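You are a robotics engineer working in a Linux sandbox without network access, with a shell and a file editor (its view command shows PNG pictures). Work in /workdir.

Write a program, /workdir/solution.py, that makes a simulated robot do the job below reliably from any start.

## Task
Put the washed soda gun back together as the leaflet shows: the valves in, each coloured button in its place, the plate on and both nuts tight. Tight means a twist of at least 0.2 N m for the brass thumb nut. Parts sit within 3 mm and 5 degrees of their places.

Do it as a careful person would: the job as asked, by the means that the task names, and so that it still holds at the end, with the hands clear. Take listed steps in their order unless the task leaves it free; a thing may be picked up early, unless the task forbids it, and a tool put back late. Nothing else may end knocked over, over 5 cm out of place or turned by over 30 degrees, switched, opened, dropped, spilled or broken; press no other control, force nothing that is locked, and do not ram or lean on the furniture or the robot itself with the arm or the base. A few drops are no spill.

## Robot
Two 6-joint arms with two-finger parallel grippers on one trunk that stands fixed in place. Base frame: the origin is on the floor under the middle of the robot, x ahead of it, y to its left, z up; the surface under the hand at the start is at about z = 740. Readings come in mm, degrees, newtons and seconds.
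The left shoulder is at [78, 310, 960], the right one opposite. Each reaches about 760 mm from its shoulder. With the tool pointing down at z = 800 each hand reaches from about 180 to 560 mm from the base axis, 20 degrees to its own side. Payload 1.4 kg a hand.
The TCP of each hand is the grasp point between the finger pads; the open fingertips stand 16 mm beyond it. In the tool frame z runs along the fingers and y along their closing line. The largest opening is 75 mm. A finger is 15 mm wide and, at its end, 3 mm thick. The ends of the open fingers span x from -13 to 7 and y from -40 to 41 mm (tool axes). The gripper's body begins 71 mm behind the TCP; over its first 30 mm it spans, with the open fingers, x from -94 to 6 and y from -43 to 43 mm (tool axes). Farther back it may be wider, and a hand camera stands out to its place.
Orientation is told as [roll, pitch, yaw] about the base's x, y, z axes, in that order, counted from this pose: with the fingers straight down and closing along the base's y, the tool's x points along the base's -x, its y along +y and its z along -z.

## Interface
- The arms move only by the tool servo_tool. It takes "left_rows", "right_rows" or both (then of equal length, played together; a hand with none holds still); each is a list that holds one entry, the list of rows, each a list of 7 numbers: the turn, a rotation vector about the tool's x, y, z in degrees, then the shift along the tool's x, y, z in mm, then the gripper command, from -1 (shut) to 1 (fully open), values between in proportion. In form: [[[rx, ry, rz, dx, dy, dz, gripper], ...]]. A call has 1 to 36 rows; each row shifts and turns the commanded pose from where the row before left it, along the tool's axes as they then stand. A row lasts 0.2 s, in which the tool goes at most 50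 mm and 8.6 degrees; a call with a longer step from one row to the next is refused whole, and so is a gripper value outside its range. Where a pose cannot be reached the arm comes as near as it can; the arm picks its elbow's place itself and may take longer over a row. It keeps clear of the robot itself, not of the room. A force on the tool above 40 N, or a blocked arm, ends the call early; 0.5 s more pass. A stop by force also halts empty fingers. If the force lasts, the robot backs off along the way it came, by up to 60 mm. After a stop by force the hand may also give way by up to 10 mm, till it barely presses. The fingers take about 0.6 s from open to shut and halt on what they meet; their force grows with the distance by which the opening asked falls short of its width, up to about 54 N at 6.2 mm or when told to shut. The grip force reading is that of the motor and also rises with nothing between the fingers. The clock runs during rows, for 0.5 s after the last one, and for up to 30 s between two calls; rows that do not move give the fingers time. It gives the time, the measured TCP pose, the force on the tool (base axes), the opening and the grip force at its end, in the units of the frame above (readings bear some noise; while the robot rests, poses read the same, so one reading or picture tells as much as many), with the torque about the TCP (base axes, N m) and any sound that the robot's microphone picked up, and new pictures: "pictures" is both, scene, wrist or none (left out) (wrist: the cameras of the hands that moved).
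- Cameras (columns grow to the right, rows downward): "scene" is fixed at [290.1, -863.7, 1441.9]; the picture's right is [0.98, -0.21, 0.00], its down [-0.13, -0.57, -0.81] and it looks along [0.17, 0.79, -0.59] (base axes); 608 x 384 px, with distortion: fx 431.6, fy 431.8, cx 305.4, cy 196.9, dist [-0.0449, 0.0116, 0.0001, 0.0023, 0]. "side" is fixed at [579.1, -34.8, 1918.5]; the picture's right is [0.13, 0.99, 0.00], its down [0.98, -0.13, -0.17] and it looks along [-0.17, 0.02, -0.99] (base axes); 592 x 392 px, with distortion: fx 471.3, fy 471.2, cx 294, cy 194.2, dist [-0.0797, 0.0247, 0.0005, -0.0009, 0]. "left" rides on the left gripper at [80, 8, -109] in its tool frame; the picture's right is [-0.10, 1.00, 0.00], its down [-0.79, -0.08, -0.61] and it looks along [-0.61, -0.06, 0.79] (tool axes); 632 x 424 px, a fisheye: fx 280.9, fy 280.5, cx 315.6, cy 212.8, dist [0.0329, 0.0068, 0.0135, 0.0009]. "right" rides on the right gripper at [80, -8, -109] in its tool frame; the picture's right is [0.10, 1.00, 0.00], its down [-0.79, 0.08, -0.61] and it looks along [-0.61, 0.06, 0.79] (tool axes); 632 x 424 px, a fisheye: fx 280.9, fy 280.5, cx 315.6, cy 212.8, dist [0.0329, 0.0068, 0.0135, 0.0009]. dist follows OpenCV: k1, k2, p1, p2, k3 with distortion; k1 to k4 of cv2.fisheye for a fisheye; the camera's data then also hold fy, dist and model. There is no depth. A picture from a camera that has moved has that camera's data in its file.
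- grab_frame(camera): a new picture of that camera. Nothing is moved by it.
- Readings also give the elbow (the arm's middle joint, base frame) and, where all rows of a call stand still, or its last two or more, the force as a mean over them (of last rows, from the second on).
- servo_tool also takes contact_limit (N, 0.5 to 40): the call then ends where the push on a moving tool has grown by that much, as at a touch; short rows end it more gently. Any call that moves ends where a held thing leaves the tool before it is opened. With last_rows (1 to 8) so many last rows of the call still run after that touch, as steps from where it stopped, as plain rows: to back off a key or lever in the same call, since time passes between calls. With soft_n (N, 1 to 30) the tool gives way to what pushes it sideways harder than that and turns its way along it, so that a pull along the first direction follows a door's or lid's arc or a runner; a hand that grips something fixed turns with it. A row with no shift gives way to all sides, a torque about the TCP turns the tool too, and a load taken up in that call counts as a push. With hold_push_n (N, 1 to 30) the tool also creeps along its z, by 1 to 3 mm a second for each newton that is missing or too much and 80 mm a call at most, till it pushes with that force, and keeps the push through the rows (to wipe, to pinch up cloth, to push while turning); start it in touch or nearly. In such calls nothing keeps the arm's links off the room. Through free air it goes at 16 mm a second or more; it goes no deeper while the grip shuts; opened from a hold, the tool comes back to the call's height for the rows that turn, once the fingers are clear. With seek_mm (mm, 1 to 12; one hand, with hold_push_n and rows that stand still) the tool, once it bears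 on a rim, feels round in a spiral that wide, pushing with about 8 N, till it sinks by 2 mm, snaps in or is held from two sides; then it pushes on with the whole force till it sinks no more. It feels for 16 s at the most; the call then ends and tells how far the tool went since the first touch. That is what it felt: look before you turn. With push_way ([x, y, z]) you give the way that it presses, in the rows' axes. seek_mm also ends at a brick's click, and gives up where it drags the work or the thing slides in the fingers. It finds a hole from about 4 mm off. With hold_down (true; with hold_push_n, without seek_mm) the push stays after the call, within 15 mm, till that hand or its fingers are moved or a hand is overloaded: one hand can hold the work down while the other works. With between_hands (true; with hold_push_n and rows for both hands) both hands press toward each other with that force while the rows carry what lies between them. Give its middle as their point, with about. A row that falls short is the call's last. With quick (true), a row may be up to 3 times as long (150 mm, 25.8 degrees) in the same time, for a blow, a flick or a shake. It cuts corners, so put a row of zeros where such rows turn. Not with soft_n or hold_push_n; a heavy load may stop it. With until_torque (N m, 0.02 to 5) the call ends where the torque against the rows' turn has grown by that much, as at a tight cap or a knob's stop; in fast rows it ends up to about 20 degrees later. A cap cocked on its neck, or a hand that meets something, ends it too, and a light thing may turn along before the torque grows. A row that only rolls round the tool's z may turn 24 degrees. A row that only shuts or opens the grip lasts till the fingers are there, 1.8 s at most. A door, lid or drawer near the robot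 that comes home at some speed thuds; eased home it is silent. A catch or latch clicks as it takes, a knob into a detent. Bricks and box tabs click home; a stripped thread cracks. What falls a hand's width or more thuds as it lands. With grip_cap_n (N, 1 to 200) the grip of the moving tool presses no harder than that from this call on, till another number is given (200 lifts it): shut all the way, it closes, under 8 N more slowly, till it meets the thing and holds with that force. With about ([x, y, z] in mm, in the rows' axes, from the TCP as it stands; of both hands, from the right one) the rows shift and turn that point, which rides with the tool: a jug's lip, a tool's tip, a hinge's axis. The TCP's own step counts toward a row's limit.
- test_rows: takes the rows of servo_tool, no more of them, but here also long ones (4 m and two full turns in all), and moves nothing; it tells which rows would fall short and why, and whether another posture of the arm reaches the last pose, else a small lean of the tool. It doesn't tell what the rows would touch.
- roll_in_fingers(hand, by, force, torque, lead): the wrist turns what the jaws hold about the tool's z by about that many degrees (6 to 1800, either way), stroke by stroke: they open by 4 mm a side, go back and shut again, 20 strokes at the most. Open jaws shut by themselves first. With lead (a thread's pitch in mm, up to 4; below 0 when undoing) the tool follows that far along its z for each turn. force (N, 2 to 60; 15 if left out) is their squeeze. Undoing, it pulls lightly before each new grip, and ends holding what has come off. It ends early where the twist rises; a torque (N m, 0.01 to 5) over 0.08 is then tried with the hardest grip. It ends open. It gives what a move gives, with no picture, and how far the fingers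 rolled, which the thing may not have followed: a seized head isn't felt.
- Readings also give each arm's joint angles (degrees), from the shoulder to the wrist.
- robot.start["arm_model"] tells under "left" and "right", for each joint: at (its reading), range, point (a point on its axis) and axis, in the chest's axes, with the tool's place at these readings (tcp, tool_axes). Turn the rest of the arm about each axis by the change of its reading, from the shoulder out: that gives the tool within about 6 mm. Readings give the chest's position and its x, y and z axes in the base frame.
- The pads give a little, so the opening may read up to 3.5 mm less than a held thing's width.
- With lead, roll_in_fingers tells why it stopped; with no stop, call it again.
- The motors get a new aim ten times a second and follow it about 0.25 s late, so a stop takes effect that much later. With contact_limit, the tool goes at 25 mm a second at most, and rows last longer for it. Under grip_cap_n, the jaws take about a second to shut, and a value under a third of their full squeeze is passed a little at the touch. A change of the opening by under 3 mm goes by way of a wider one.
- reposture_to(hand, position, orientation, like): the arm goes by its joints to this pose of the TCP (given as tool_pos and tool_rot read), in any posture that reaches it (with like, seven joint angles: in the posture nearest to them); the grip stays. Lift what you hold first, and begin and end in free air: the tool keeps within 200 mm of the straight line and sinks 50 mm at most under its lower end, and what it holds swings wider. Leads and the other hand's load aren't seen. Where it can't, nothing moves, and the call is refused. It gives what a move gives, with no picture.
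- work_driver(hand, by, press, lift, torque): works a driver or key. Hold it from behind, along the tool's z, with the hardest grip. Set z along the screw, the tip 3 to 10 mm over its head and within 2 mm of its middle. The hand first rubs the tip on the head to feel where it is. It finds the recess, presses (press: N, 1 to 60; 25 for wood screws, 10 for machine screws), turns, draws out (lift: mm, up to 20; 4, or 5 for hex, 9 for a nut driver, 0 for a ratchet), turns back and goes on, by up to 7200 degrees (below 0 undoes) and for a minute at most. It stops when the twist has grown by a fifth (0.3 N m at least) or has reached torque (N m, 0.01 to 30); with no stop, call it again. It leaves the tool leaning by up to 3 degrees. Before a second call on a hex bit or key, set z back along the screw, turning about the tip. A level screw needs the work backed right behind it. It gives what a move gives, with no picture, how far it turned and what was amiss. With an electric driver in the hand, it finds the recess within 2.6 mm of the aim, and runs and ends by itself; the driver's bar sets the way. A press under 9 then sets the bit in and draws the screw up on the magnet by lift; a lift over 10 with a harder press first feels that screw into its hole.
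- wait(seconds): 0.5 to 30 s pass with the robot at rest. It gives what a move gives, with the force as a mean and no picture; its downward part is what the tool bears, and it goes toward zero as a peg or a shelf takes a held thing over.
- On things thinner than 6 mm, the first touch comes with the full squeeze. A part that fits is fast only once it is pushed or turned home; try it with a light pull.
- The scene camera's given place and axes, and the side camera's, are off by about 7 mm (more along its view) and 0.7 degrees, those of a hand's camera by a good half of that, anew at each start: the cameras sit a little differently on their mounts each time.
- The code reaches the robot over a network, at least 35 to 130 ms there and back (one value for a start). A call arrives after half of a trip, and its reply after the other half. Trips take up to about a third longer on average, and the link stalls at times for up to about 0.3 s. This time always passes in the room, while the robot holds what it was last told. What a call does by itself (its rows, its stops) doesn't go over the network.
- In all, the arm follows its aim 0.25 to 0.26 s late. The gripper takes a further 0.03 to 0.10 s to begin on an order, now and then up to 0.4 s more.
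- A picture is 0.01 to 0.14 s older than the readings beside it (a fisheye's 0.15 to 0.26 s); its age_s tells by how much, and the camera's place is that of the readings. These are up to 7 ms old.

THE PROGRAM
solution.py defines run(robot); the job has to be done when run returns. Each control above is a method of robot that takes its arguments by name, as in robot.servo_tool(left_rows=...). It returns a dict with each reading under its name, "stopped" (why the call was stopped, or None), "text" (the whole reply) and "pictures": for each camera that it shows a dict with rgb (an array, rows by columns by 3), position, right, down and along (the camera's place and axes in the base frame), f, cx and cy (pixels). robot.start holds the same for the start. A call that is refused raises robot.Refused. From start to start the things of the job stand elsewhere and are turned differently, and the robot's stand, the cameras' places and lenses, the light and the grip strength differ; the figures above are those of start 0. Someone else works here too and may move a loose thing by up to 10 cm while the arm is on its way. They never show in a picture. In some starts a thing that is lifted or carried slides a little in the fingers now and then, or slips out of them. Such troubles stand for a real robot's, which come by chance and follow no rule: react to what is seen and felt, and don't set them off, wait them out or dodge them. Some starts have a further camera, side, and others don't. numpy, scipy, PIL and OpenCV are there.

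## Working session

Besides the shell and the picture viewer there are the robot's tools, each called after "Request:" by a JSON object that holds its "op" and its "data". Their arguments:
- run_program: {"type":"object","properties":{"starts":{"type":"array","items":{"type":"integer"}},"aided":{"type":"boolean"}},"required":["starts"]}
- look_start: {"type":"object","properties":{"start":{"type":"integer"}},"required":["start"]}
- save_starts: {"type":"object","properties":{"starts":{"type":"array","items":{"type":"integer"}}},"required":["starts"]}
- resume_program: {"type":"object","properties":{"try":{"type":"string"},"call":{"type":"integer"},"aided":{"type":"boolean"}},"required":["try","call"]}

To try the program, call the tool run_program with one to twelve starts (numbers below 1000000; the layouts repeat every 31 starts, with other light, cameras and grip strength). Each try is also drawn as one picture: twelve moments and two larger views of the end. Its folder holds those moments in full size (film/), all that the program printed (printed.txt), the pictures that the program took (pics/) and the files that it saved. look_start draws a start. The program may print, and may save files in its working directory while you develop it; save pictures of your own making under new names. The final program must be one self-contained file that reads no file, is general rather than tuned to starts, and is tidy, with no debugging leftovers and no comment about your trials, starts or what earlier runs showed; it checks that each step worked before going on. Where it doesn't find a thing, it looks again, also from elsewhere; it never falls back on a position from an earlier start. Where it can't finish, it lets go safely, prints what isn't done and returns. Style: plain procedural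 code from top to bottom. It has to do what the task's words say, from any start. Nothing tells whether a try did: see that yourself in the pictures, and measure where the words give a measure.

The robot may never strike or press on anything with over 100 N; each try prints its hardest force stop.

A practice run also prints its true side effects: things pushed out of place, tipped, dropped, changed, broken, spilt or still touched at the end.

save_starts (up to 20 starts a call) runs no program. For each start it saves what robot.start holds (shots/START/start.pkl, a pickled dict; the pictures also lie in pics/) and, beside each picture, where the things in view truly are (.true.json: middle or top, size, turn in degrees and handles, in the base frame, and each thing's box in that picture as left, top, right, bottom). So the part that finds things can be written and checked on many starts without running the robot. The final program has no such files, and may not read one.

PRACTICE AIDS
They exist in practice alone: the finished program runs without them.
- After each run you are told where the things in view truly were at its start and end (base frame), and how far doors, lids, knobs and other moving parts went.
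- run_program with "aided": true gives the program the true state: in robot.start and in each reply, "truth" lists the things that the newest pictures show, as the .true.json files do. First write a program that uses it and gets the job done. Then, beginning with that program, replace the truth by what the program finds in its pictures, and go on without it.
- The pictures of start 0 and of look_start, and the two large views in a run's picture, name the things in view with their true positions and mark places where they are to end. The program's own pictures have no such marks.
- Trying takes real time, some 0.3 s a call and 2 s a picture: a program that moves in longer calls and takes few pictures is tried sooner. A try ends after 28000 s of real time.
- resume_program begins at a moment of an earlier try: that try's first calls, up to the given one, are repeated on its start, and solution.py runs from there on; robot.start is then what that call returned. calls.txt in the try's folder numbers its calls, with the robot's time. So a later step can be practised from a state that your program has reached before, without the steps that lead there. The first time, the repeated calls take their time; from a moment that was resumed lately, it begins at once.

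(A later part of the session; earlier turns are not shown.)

Request:
{"op": "run_program", "data": {"starts": [201,202,203,204,205,206,207,208,209,210,211,212], "aided": false}}

```text
start 201: the program ran to its end; ended at 1371 s after 664 calls; force stops 0; side effects: none; picture: runs/038_start201/film.png
truly, at the start (base frame, mm): soda gun body middle [535.0, 3.0, 805.0], turned -90.0 degrees; gun valve middle [343.0, 195.0, 763.0], turned -32.0 degrees; blue gun button middle [511.0, -287.0, 758.0], turned 72.0 degrees; gun valve middle [475.0, 291.0, 763.0], turned 70.0 degrees; brown gun button middle [401.0, -290.0, 758.0], turned -37.0 degrees; gun valve middle [346.0, -44.0, 763.0], turned -117.0 degrees; yellow gun button middle [453.0, -64.0, 758.0], turned 39.0 degrees; gun valve middle [511.0, 333.0, 763.0], turned -172.0 degrees; green gun button middle [614.0, -52.0, 758.0], turned 160.0 degrees; gun valve middle [431.0, 20.0, 763.0], turned -116.0 degrees; red gun button middle [437.0, -371.0, 748.0], turned -144.0 degrees; gun valve middle [605.0, 236.0, 763.0], turned 169.0 degrees; orange gun button middle [591.0, -362.0, 748.0], turned -14.0 degrees; button plate middle [400.0, 155.0, 761.0], turned -90.0 degrees; brass thumb nut middle [393.0, -212.0, 761.0], turned -179.0 degrees; brass thumb nut middle [313.0, 53.0, 751.0], turned -106.0 degrees
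truly, at the end (base frame, mm): soda gun body middle [451.0, -65.0, 805.0], turned -120.0 degrees; blue gun button middle [491.0, -24.0, 847.0], turned 98.0 degrees; brown gun button middle [477.0, -49.0, 847.0], turned -16.0 degrees; yellow gun button middle [462.0, -73.0, 847.0], turned 62.0 degrees; green gun button middle [466.0, -10.0, 847.0], turned 175.0 degrees; red gun button middle [453.0, -35.0, 847.0], turned -90.0 degrees; orange gun button middle [438.0, -58.0, 847.0], turned 30.0 degrees; button plate middle [465.0, -42.0, 844.0], turned -120.0 degrees; brass thumb nut middle [494.0, 8.0, 857.0], turned 172.0 degrees; brass thumb nut middle [436.0, -92.0, 857.0], turned -132.0 degrees; door lever middle [89.0, 672.0, 1021.0], turned to -0.0 degrees (shut 0.0, open 40.0)
truly, parts that move: door lever turns from 0 (shut) to 40 (open) degrees: -0 at the start, -0 to -0 on the way, -0 at the end
done

start 202: the program ran to its end; ended at 1311 s after 622 calls; force stops 0; side effects: none; picture: runs/038_start202/film.png
truly, at the start (base frame, mm): soda gun body middle [495.0, 74.0, 805.0], turned -74.0 degrees; gun valve middle [362.0, 181.0, 763.0], turned 138.0 degrees; blue gun button middle [429.0, -177.0, 758.0], turned 11.0 degrees; gun valve middle [539.0, 308.0, 753.0], turned -69.0 degrees; brown gun button middle [444.0, -309.0, 748.0], turned 164.0 degrees; gun valve middle [331.0, 55.0, 763.0], turned -14.0 degrees; yellow gun button middle [267.0, -80.0, 758.0], turned 37.0 degrees; gun valve middle [284.0, 34.0, 763.0], turned 40.0 degrees; green gun button middle [314.0, -271.0, 758.0], turned 88.0 degrees; gun valve middle [482.0, 300.0, 763.0], turned -51.0 degrees; red gun button middle [225.0, 13.0, 758.0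], turned -176.0 degrees; gun valve middle [305.0, 367.0, 763.0], turned 13.0 degrees; orange gun button middle [497.0, -181.0, 758.0], turned -73.0 degrees; button plate middle [300.0, 205.0, 761.0], turned -90.0 degrees; brass thumb nut middle [372.0, -117.0, 761.0], turned -171.0 degrees; brass thumb nut middle [333.0, -218.0, 761.0], turned 64.0 degrees
truly, at the end (base frame, mm): soda gun body middle [443.0, 45.0, 805.0], turned -100.0 degrees; blue gun button middle [466.0, 98.0, 847.0], turned 39.0 degrees; gun valve middle [428.0, 47.0, 834.0], turned -114.0 degrees; brown gun button middle [461.0, 70.0, 847.0], turned -160.0 degrees; gun valve middle [439.0, 102.0, 834.0], turned 23.0 degrees; yellow gun button middle [456.0, 42.0, 847.0], turned 18.0 degrees; gun valve middle [456.0, 42.0, 834.0], turned 64.0 degrees; green gun button middle [439.0, 103.0, 847.0], turned 98.0 degrees; red gun button middle [434.0, 75.0, 847.0], turned -98.0 degrees; gun valve middle [466.0, 97.0, 834.0], turned -54.0 degrees; orange gun button middle [428.0, 48.0, 847.0], turned -27.0 degrees; button plate middle [447.0, 72.0, 844.0], turned -101.0 degrees; brass thumb nut middle [437.0, 15.0, 857.0], turned 176.0 degrees; brass thumb nut middle [458.0, 129.0, 857.0], turned 81.0 degrees; soda gun leaflet middle [649.0, -312.0, 873.0], turned -88.0 degrees; blue parts board middle [370.0, 55.0, 754.0], turned -90.0 degrees
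done

start 203: the program ran to its end; ended at 1401 s after 674 calls; force stops 0; side effects: none; picture: runs/038_start203/film.png
truly, at the start (base frame, mm): soda gun body middle [493.0, -73.0, 805.0], turned -84.0 degrees; gun valve middle [524.0, 264.0, 763.0], turned -153.0 degrees; blue gun button middle [637.0, -82.0, 748.0], turned 179.0 degrees; gun valve middle [587.0, -41.0, 763.0], turned -118.0 degrees; brown gun button middle [413.0, -302.0, 758.0], turned 153.0 degrees; gun valve middle [339.0, -63.0, 763.0], turned 173.0 degrees; yellow gun button middle [585.0, -180.0, 758.0], turned 34.0 degrees; gun valve middle [494.0, 84.0, 763.0], turned 52.0 degrees; green gun button middle [557.0, -242.0, 758.0], turned -77.0 degrees; gun valve middle [524.0, 320.0, 753.0], turned -61.0 degrees; red gun button middle [653.0, -141.0, 748.0], turned -153.0 degrees; gun valve middle [322.0, 134.0, 763.0], turned 91.0 degrees; orange gun button middle [315.0, -209.0, 758.0], turned 30.0 degrees; button plate middle [390.0, 103.0, 761.0], turned -90.0 degrees; brass thumb nut middle [384.0, -8.0, 761.0], turned -76.0 degrees; brass thumb nut middle [414.0, -366.0, 761.0], turned -94.0 degrees
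truly, at the end (base frame, mm): soda gun body middle [440.0, -94.0, 805.0], turned -142.0 degrees; gun valve middle [453.0, -66.0, 834.0], turned -172.0 degrees; blue gun button middle [492.0, -71.0, 847.0], turned -176.0 degrees; gun valve middle [448.0, -105.0, 834.0], turned -135.0 degrees; brown gun button middle [470.0, -89.0, 847.0], turned -175.0 degrees; gun valve middle [470.0, -88.0, 834.0], turned 155.0 degrees; yellow gun button middle [448.0, -105.0, 847.0], turned 48.0 degrees; gun valve middle [431.0, -83.0, 834.0], turned 32.0 degrees; green gun button middle [475.0, -49.0, 847.0], turned -51.0 degrees; gun valve middle [475.0, -48.0, 834.0], turned -116.0 degrees; red gun button middle [453.0, -66.0, 847.0], turned -138.0 degrees; gun valve middle [492.0, -70.0, 834.0], turned 56.0 degrees; orange gun button middle [430.0, -83.0, 847.0], turned 93.0 degrees; button plate middle [461.0, -78.0, 844.0], turned -142.0 degrees; brass thumb nut middle [416.0, -113.0, 857.0], turned -119.0 degrees; brass thumb nut middle [507.0, -41.0, 857.0], turned -79.0 degrees
done

start 204: the program ran to its end; ended at 1597 s after 714 calls; force stops 0; side effects: none; picture: runs/038_start204/film.png
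truly, at the start (base frame, mm): soda gun body middle [485.0, -47.0, 805.0], turned -90.0 degrees; gun valve middle [583.0, 74.0, 753.0], turned 66.0 degrees; blue gun button middle [569.0, -66.0, 758.0], turned -113.0 degrees; gun valve middle [602.0, 186.0, 753.0], turned -103.0 degrees; brown gun button middle [395.0, -153.0, 758.0], turned 148.0 degrees; gun valve middle [486.0, 299.0, 753.0], turned -5.0 degrees; yellow gun button middle [549.0, -366.0, 758.0], turned 154.0 degrees; gun valve middle [321.0, -24.0, 763.0], turned 2.0 degrees; green gun button middle [353.0, -86.0, 758.0], turned 1.0 degrees; gun valve middle [592.0, 140.0, 753.0], turned 162.0 degrees; red gun button middle [257.0, -235.0, 753.0], turned 91.0 degrees; gun valve middle [285.0, 156.0, 763.0], turned 86.0 degrees; orange gun button middle [297.0, -209.0, 758.0], turned -90.0 degrees; button plate middle [350.0, 105.0, 761.0], turned -90.0 degrees; brass thumb nut middle [289.0, -128.0, 761.0], turned -39.0 degrees; brass thumb nut middle [511.0, -420.0, 751.0], turned -118.0 degrees
truly, at the end (base frame, mm): soda gun body middle [425.0, -55.0, 805.0], turned -135.0 degrees; gun valve middle [414.0, -46.0, 834.0], turned 31.0 degrees; blue gun button middle [474.0, -26.0, 847.0], turned -104.0 degrees; gun valve middle [454.0, -6.0, 834.0], turned -121.0 degrees; brown gun button middle [454.0, -45.0, 847.0], turned 170.0 degrees; gun valve middle [434.0, -66.0, 834.0], turned -48.0 degrees; yellow gun button middle [434.0, -65.0, 847.0], turned -170.0 degrees; green gun button middle [453.0, -5.0, 847.0], turned -4.0 degrees; gun valve middle [434.0, -26.0, 834.0], turned 144.0 degrees; red gun button middle [434.0, -25.0, 847.0], turned 46.0 degrees; gun valve middle [474.0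, -26.0, 834.0], turned 63.0 degrees; orange gun button middle [415.0, -46.0, 847.0], turned -116.0 degrees; button plate middle [443.0, -36.0, 844.0], turned -135.0 degrees; brass thumb nut middle [485.0, 5.0, 857.0], turned -55.0 degrees; brass thumb nut middle [403.0, -76.0, 857.0], turned -95.0 degrees; soda gun leaflet middle [700.0, -380.0, 873.0], turned -94.0 degrees
looking the table over: stopped in row 4 (right hand): the held thing left the tool; the commanded pose is now the measured one
done

start 205: the program ran to its end; ended at 1538 s after 744 calls; force stops 0; side effects: none; picture: runs/038_start205/film.png
truly, at the start (base frame, mm): soda gun body middle [628.0, 30.0, 803.0], turned -1.0 degrees; gun valve middle [446.0, 22.0, 763.0], turned -138.0 degrees; blue gun button middle [335.0, -53.0, 758.0], turned 40.0 degrees; gun valve middle [521.0, 113.0, 763.0], turned 65.0 degrees; brown gun button middle [641.0, -96.0, 748.0], turned -40.0 degrees; gun valve middle [584.0, 352.0, 753.0], turned -117.0 degrees; yellow gun button middle [429.0, -315.0, 758.0], turned 144.0 degrees; gun valve middle [594.0, 269.0, 763.0], turned 2.0 degrees; green gun button middle [406.0, -107.0, 758.0], turned 10.0 degrees; gun valve middle [491.0, 363.0, 753.0], turned -132.0 degrees; red gun button middle [641.0, -48.0, 748.0], turned -129.0 degrees; gun valve middle [373.0, 64.0, 763.0], turned -70.0 degrees; orange gun button middle [432.0, -173.0, 758.0], turned -43.0 degrees; button plate middle [400.0, 155.0, 761.0], turned -90.0 degrees; brass thumb nut middle [388.0, -226.0, 761.0], turned 64.0 degrees; brass thumb nut middle [588.0, -336.0, 751.0], turned 170.0 degrees
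truly, at the end (base frame, mm): soda gun body middle [476.0, -78.0, 805.0], turned 33.0 degrees; gun valve middle [438.0, -120.0, 834.0], turned -169.0 degrees; blue gun button middle [422.0, -97.0, 847.0], turned 32.0 degrees; gun valve middle [422.0, -97.0, 834.0], turned 19.0 degrees; brown gun button middle [446.0, -82.0, 847.0], turned -35.0 degrees; gun valve middle [461.0, -106.0, 834.0], turned -174.0 degrees; yellow gun button middle [469.0, -66.0, 847.0], turned 178.0 degrees; gun valve middle [484.0, -90.0, 834.0], turned -44.0 degrees; green gun button middle [438.0, -120.0, 847.0], turned 11.0 degrees; gun valve middle [469.0, -66.0, 834.0], turned 179.0 degrees; red gun button middle [461.0, -106.0, 847.0], turned -130.0 degrees; gun valve middle [446.0, -82.0, 834.0], turned -90.0 degrees; orange gun button middle [485.0, -90.0, 847.0], turned -33.0 degrees; button plate middle [453.0, -94.0, 844.0], turned -147.0 degrees; brass thumb nut middle [405.0, -125.0, 857.0], turned 60.0 degrees; brass thumb nut middle [502.0, -62.0, 857.0], turned 122.0 degrees
truly, parts that move: door lever turns from 0 (shut) to 40 (open) degrees: -0 at the start, -0 to -0 on the way, -0 at the end
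done

start 206: the program ran to its end; ended at 1863 s after 791 calls; force stops 0; side effects: none; picture: runs/038_start206/film.png
truly, at the start (base frame, mm): soda gun body middle [530.0, 30.0, 805.0], turned 92.0 degrees; gun valve middle [606.0, 154.0, 763.0], turned -115.0 degrees; blue gun button middle [329.0, -89.0, 758.0], turned 86.0 degrees; gun valve middle [654.0, 160.0, 753.0], turned 163.0 degrees; brown gun button middle [410.0, 67.0, 758.0], turned -46.0 degrees; gun valve middle [633.0, 199.0, 753.0], turned -51.0 degrees; yellow gun button middle [372.0, -226.0, 758.0], turned 121.0 degrees; gun valve middle [455.0, 373.0, 763.0], turned -30.0 degrees; green gun button middle [427.0, -209.0, 758.0], turned 75.0 degrees; gun valve middle [463.0, 334.0, 763.0], turned 82.0 degrees; red gun button middle [635.0, 59.0, 748.0], turned -79.0 degrees; gun valve middle [457.0, -15.0, 763.0], turned -29.0 degrees; orange gun button middle [375.0, 23.0, 758.0], turned -100.0 degrees; button plate middle [400.0, 205.0, 761.0], turned -90.0 degrees; brass thumb nut middle [309.0, 98.0, 751.0], turned -7.0 degrees; brass thumb nut middle [406.0, -88.0, 761.0], turned -153.0 degrees
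truly, at the end (base frame, mm): soda gun body middle [443.0, 37.0, 805.0], turned 48.0 degrees; blue gun button middle [395.0, 5.0, 847.0], turned 85.0 degrees; brown gun button middle [414.0, 27.0, 847.0], turned -65.0 degrees; yellow gun button middle [433.0, 47.0, 847.0], turned 155.0 degrees; green gun button middle [416.0, -14.0, 847.0], turned 104.0 degrees; red gun button middle [435.0, 7.0, 847.0], turned -80.0 degrees; orange gun button middle [453.0, 28.0, 847.0], turned -109.0 degrees; button plate middle [425.0, 17.0, 844.0], turned -132.0 degrees; brass thumb nut middle [386.0, -27.0, 857.0], turned -30.0 degrees; brass thumb nut middle [464.0, 59.0, 857.0], turned 172.0 degrees; door lever middle [89.0, 722.0, 1021.0], turned to -0.0 degrees (shut 0.0, open 40.0); blue parts board middle [470.0, 55.0, 754.0], turned -90.0 degrees
truly, parts that move: door lever turns from 0 (shut) to 40 (open) degrees: -0 at the start, -0 to -0 on the way, -0 at the end
looking the table over: stopped in row 1 (left hand): the held thing left the tool; the commanded pose is now the measured one
valve 5: a valve has not stayed as it was set down
blue button: stopped in row 3 (right hand): the held thing left the tool; the commanded pose is now the measured one
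done

start 207: the program ran to its end; ended at 2127 s after 925 calls; force stops 0; side effects: none; picture: runs/038_start207/film.png
truly, at the start (base frame, mm): soda gun body middle [578.0, -72.0, 805.0], turned -89.0 degrees; gun valve middle [492.0, -41.0, 763.0], turned 126.0 degrees; blue gun button middle [599.0, -246.0, 758.0], turned -147.0 degrees; gun valve middle [677.0, 72.0, 745.0], turned 73.0 degrees; brown gun button middle [494.0, -97.0, 758.0], turned -109.0 degrees; gun valve middle [446.0, 188.0, 763.0], turned 95.0 degrees; yellow gun button middle [394.0, -309.0, 758.0], turned 70.0 degrees; gun valve middle [633.0, 139.0, 763.0], turned -139.0 degrees; green gun button middle [653.0, -222.0, 758.0], turned 89.0 degrees; gun valve middle [521.0, 232.0, 763.0], turned 35.0 degrees; red gun button middle [518.0, -295.0, 758.0], turned -59.0 degrees; gun valve middle [514.0, 143.0, 763.0], turned 92.0 degrees; orange gun button middle [386.0, -188.0, 758.0], turned 85.0 degrees; button plate middle [440.0, 77.0, 761.0], turned -89.0 degrees; brass thumb nut middle [724.0, -44.0, 751.0], turned 127.0 degrees; brass thumb nut middle [475.0, -234.0, 761.0], turned -64.0 degrees
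truly, at the end (base frame, mm): soda gun body middle [449.0, -230.0, 805.0], turned -82.0 degrees; gun valve middle [455.0, -173.0, 834.0], turned 92.0 degrees; blue gun button middle [455.0, -173.0, 847.0], turned -154.0 degrees; gun valve middle [435.0, -232.0, 834.0], turned 19.0 degrees; brown gun button middle [459.0, -201.0, 847.0], turned -143.0 degrees; gun valve middle [459.0, -201.0, 834.0], turned 55.0 degrees; yellow gun button middle [462.0, -228.0, 847.0], turned 80.0 degrees; gun valve middle [431.0, -204.0, 834.0], turned 167.0 degrees; green gun button middle [427.0, -177.0, 847.0], turned 76.0 degrees; gun valve middle [427.0, -177.0, 834.0], turned -10.0 degrees; red gun button middle [430.0, -204.0, 847.0], turned -57.0 degrees; gun valve middle [462.0, -228.0, 834.0], turned 48.0 degrees; orange gun button middle [434.0, -232.0, 847.0], turned 69.0 degrees; button plate middle [444.0, -202.0, 844.0], turned -82.0 degrees; brass thumb nut middle [453.0, -260.0, 857.0], turned 74.0 degrees; brass thumb nut middle [437.0, -145.0, 857.0], turned -77.0 degrees
nut 2: a nut is not where it was
done

start 208: the program ran to its end; ended at 1440 s after 681 calls; force stops 0; side effects: none; picture: runs/038_start208/film.png
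truly, at the start (base frame, mm): soda gun body middle [485.0, -97.0, 805.0], turned -90.0 degrees; gun valve middle [395.0, -139.0, 763.0], turned 40.0 degrees; blue gun button middle [418.0, -439.0, 748.0], turned -149.0 degrees; gun valve middle [301.0, -114.0, 763.0], turned 92.0 degrees; brown gun button middle [447.0, -376.0, 758.0], turned -102.0 degrees; gun valve middle [552.0, 126.0, 763.0], turned 88.0 degrees; yellow gun button middle [254.0, -291.0, 748.0], turned -34.0 degrees; gun valve middle [511.0, 273.0, 753.0], turned -99.0 degrees; green gun button middle [313.0, -291.0, 758.0], turned 12.0 degrees; gun valve middle [552.0, 90.0, 763.0], turned 99.0 degrees; red gun button middle [358.0, -211.0, 758.0], turned 44.0 degrees; gun valve middle [386.0, 210.0, 763.0], turned 135.0 degrees; orange gun button middle [407.0, -231.0, 758.0], turned -126.0 degrees; button plate middle [350.0, 55.0, 761.0], turned -90.0 degrees; brass thumb nut middle [551.0, -288.0, 761.0], turned -107.0 degrees; brass thumb nut middle [580.0, -88.0, 751.0], turned -133.0 degrees
truly, at the end (base frame, mm): soda gun body middle [423.0, -205.0, 805.0], turned -91.0 degrees; blue gun button middle [438.0, -149.0, 847.0], turned -66.0 degrees; brown gun button middle [437.0, -177.0, 847.0], turned -55.0 degrees; yellow gun button middle [437.0, -205.0, 847.0], turned -75.0 degrees; green gun button middle [410.0, -149.0, 847.0], turned 43.0 degrees; red gun button middle [409.0, -177.0, 847.0], turned 17.0 degrees; orange gun button middle [409.0, -205.0, 847.0], turned -120.0 degrees; button plate middle [423.0, -177.0, 844.0], turned -91.0 degrees; brass thumb nut middle [425.0, -119.0, 857.0], turned -119.0 degrees; brass thumb nut middle [423.0, -235.0, 857.0], turned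 113.0 degrees; soda gun leaflet middle [704.0, -451.0, 873.0], turned -90.0 degrees
done

start 209: the program ran to its end; ended at 2307 s after 850 calls; force stops 0; side effects: none; picture: runs/038_start209/film.png
truly, at the start (base frame, mm): soda gun body middle [523.0, 85.0, 803.0], turned 134.0 degrees; gun valve middle [539.0, 233.0, 753.0], turned -105.0 degrees; blue gun button middle [353.0, -183.0, 758.0], turned -176.0 degrees; gun valve middle [414.0, 421.0, 753.0], turned -16.0 degrees; brown gun button middle [411.0, -292.0, 748.0], turned -5.0 degrees; gun valve middle [247.0, 82.0, 763.0], turned -169.0 degrees; yellow gun button middle [367.0, 57.0, 758.0], turned -11.0 degrees; gun valve middle [355.0, 400.0, 753.0], turned 36.0 degrees; green gun button middle [363.0, -324.0, 748.0], turned -82.0 degrees; gun valve middle [508.0, 236.0, 763.0], turned 24.0 degrees; red gun button middle [324.0, -231.0, 758.0], turned -140.0 degrees; gun valve middle [543.0, 372.0, 753.0], turned 175.0 degrees; orange gun button middle [200.0, 135.0, 748.0], turned -118.0 degrees; button plate middle [300.0, 205.0, 761.0], turned -90.0 degrees; brass thumb nut middle [472.0, -126.0, 761.0], turned 38.0 degrees; brass thumb nut middle [509.0, -249.0, 761.0], turned -98.0 degrees
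truly, at the end (base frame, mm): soda gun body middle [433.0, 25.0, 805.0], turned 79.0 degrees; blue gun button middle [409.0, -26.0, 847.0], turned -156.0 degrees; gun valve middle [420.0, 29.0, 834.0], turned -76.0 degrees; brown gun button middle [415.0, 2.0, 847.0], turned -26.0 degrees; gun valve middle [410.0, -26.0, 834.0], turned 157.0 degrees; yellow gun button middle [420.0, 29.0, 847.0], turned -24.0 degrees; gun valve middle [415.0, 2.0, 834.0], turned -21.0 degrees; green gun button middle [437.0, -31.0, 847.0], turned -36.0 degrees; red gun button middle [442.0, -4.0, 847.0], turned -132.0 degrees; orange gun button middle [448.0, 24.0, 847.0], turned -102.0 degrees; button plate middle [428.0, -1.0, 844.0], turned -101.0 degrees; brass thumb nut middle [417.0, -58.0, 857.0], turned 35.0 degrees; brass thumb nut middle [439.0, 56.0, 857.0], turned -80.0 degrees; soda gun leaflet middle [657.0, -297.0, 873.0], turned -91.0 degrees; blue parts board middle [369.0, 55.0, 754.0], turned -90.0 degrees
orange button: a button is out of reach
orange button: right hand out of reach, approached as far as the arm can
orange button: right hand out of reach, approached as far as the arm can
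orange button: a button is out of reach
orange button: a button is out of reach
orange button: right hand out of reach, approached as far as the arm can
orange button: a button is out of reach
done

start 210: the program ran to its end; ended at 1705 s after 746 calls; force stops 0; side effects: none; picture: runs/038_start210/film.png
truly, at the start (base frame, mm): soda gun body middle [621.0, -6.0, 803.0], turned -4.0 degrees; gun valve middle [582.0, 295.0, 763.0], turned 147.0 degrees; blue gun button middle [370.0, -170.0, 758.0], turned 126.0 degrees; gun valve middle [442.0, 346.0, 763.0], turned 3.0 degrees; brown gun button middle [308.0, -157.0, 748.0], turned -131.0 degrees; gun valve middle [608.0, -89.0, 763.0], turned 161.0 degrees; yellow gun button middle [473.0, -293.0, 749.0], turned -3.0 degrees; gun valve middle [649.0, 350.0, 753.0], turned -24.0 degrees; green gun button middle [450.0, -125.0, 758.0], turned 93.0 degrees; gun valve middle [354.0, 50.0, 763.0], turned -110.0 degrees; red gun button middle [571.0, -113.0, 758.0], turned 63.0 degrees; gun valve middle [633.0, 88.0, 753.0], turned 13.0 degrees; orange gun button middle [325.0, -64.0, 758.0], turned 113.0 degrees; button plate middle [400.0, 205.0, 761.0], turned -90.0 degrees; brass thumb nut middle [439.0, 96.0, 761.0], turned 62.0 degrees; brass thumb nut middle [429.0, 27.0, 761.0], turned -144.0 degrees
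truly, at the end (base frame, mm): soda gun body middle [481.0, 29.0, 805.0], turned -14.0 degrees; gun valve middle [485.0, 42.0, 834.0], turned 108.0 degrees; blue gun button middle [431.0, 56.0, 847.0], turned 151.0 degrees; gun valve middle [458.0, 49.0, 834.0], turned -38.0 degrees; brown gun button middle [458.0, 49.0, 847.0], turned -13.0 degrees; gun valve middle [423.0, 29.0, 834.0], turned -177.0 degrees; yellow gun button middle [485.0, 43.0, 847.0], turned -129.0 degrees; gun valve middle [451.0, 22.0, 834.0], turned -54.0 degrees; green gun button middle [424.0, 29.0, 847.0], turned 117.0 degrees; red gun button middle [451.0, 22.0, 847.0], turned 79.0 degrees; gun valve middle [478.0, 15.0, 834.0], turned -4.0 degrees; orange gun button middle [478.0, 15.0, 847.0], turned 145.0 degrees; button plate middle [454.0, 37.0, 844.0], turned -14.0 degrees; brass thumb nut middle [511.0, 22.0, 857.0], turned 37.0 degrees; brass thumb nut middle [398.0, 50.0, 857.0], turned 172.0 degrees; door lever middle [89.0, 722.0, 1021.0], turned to -0.0 degrees (shut 0.0, open 40.0)
truly, parts that move: door lever turns from 0 (shut) to 40 (open) degrees: -0 at the start, -0 to -0 on the way, -0 at the end
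yellow button: a button is not where it was
done

start 211: the program ran to its end; ended at 1531 s after 740 calls; force stops 0; side effects: none; picture: runs/038_start211/film.png
truly, at the start (base frame, mm): soda gun body middle [645.0, 13.0, 804.0], turned -27.0 degrees; gun valve middle [406.0, 256.0, 763.0], turned 122.0 degrees; blue gun button middle [585.0, -338.0, 748.0], turned 20.0 degrees; gun valve middle [372.0, 174.0, 763.0], turned 112.0 degrees; brown gun button middle [509.0, -136.0, 758.0], turned -82.0 degrees; gun valve middle [660.0, 154.0, 763.0], turned 128.0 degrees; yellow gun button middle [520.0, -380.0, 748.0], turned 20.0 degrees; gun valve middle [521.0, 223.0, 763.0], turned 36.0 degrees; green gun button middle [643.0, -369.0, 748.0], turned -130.0 degrees; gun valve middle [609.0, 339.0, 752.0], turned 28.0 degrees; red gun button middle [471.0, -16.0, 758.0], turned 0.0 degrees; gun valve middle [685.0, 206.0, 753.0], turned 39.0 degrees; orange gun button middle [392.0, 28.0, 758.0], turned 58.0 degrees; button plate middle [450.0, 155.0, 761.0], turned -90.0 degrees; brass thumb nut middle [361.0, -152.0, 751.0], turned 143.0 degrees; brass thumb nut middle [439.0, -273.0, 761.0], turned 170.0 degrees
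truly, at the end (base frame, mm): soda gun body middle [481.0, 20.0, 805.0], turned -15.0 degrees; blue gun button middle [431.0, 48.0, 847.0], turned 128.0 degrees; brown gun button middle [458.0, 42.0, 847.0], turned -66.0 degrees; gun valve middle [424.0, 21.0, 834.0], turned 105.0 degrees; yellow gun button middle [485.0, 34.0, 847.0], turned 64.0 degrees; green gun button middle [424.0, 21.0, 847.0], turned -79.0 degrees; red gun button middle [451.0, 15.0, 847.0], turned 10.0 degrees; gun valve middle [451.0, 14.0, 834.0], turned 6.0 degrees; orange gun button middle [478.0, 7.0, 847.0], turned 47.0 degrees; button plate middle [454.0, 28.0, 844.0], turned -15.0 degrees; brass thumb nut middle [398.0, 42.0, 857.0], turned 124.0 degrees; brass thumb nut middle [510.0, 12.0, 857.0], turned 174.0 degrees; door lever middle [139.0, 672.0, 1021.0], turned to -0.0 degrees (shut 0.0, open 40.0)
truly, parts that move: door lever turns from 0 (shut) to 40 (open) degrees: -0 at the start, -0 to -0 on the way, -0 at the end
done

start 212: the program ran to its end; ended at 1750 s after 777 calls; force stops 0; side effects: none; picture: runs/038_start212/film.png
truly, at the start (base frame, mm): soda gun body middle [500.0, 64.0, 805.0], turned -92.0 degrees; gun valve middle [568.0, 420.0, 753.0], turned 16.0 degrees; blue gun button middle [603.0, -151.0, 758.0], turned -15.0 degrees; gun valve middle [602.0, 304.0, 763.0], turned -169.0 degrees; brown gun button middle [653.0, 39.0, 748.0], turned -97.0 degrees; gun valve middle [459.0, 293.0, 763.0], turned 103.0 degrees; yellow gun button middle [354.0, -85.0, 758.0], turned -17.0 degrees; gun valve middle [633.0, 220.0, 745.0], turned 80.0 degrees; green gun button middle [507.0, -255.0, 758.0], turned -7.0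 degrees; gun valve middle [474.0, 253.0, 763.0], turned 98.0 degrees; red gun button middle [596.0, -325.0, 748.0], turned -154.0 degrees; gun valve middle [641.0, 89.0, 753.0], turned -122.0 degrees; orange gun button middle [398.0, -204.0, 758.0], turned 177.0 degrees; button plate middle [399.0, 205.0, 761.0], turned -90.0 degrees; brass thumb nut middle [631.0, -38.0, 751.0], turned 94.0 degrees; brass thumb nut middle [462.0, -272.0, 761.0], turned 154.0 degrees
truly, at the end (base frame, mm): soda gun body middle [440.0, 22.0, 805.0], turned -108.0 degrees; gun valve middle [452.0, 18.0, 834.0], turned -31.0 degrees; blue gun button middle [470.0, 71.0, 847.0], turned 8.0 degrees; gun valve middle [443.0, 79.0, 834.0], turned 170.0 degrees; brown gun button middle [461.0, 44.0, 847.0], turned -45.0 degrees; gun valve middle [470.0, 70.0, 834.0], turned 67.0 degrees; yellow gun button middle [452.0, 18.0, 847.0], turned 14.0 degrees; gun valve middle [426.0, 26.0, 834.0], turned 31.0 degrees; green gun button middle [443.0, 79.0, 847.0], turned 35.0 degrees; gun valve middle [461.0, 44.0, 834.0], turned 68.0 degrees; red gun button middle [435.0, 52.0, 847.0], turned -103.0 degrees; orange gun button middle [426.0, 26.0, 847.0], turned -144.0 degrees; button plate middle [448.0, 49.0, 844.0], turned -108.0 degrees; brass thumb nut middle [430.0, -7.0, 857.0], turned 80.0 degrees; brass thumb nut middle [466.0, 103.0, 857.0], turned 170.0 degrees; door lever middle [89.0, 722.0, 1021.0], turned to -0.0 degrees (shut 0.0, open 40.0)
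truly, parts that move: door lever turns from 0 (shut) to 40 (open) degrees: -0 at the start, -0 to -0 on the way, -0 at the end
done
```

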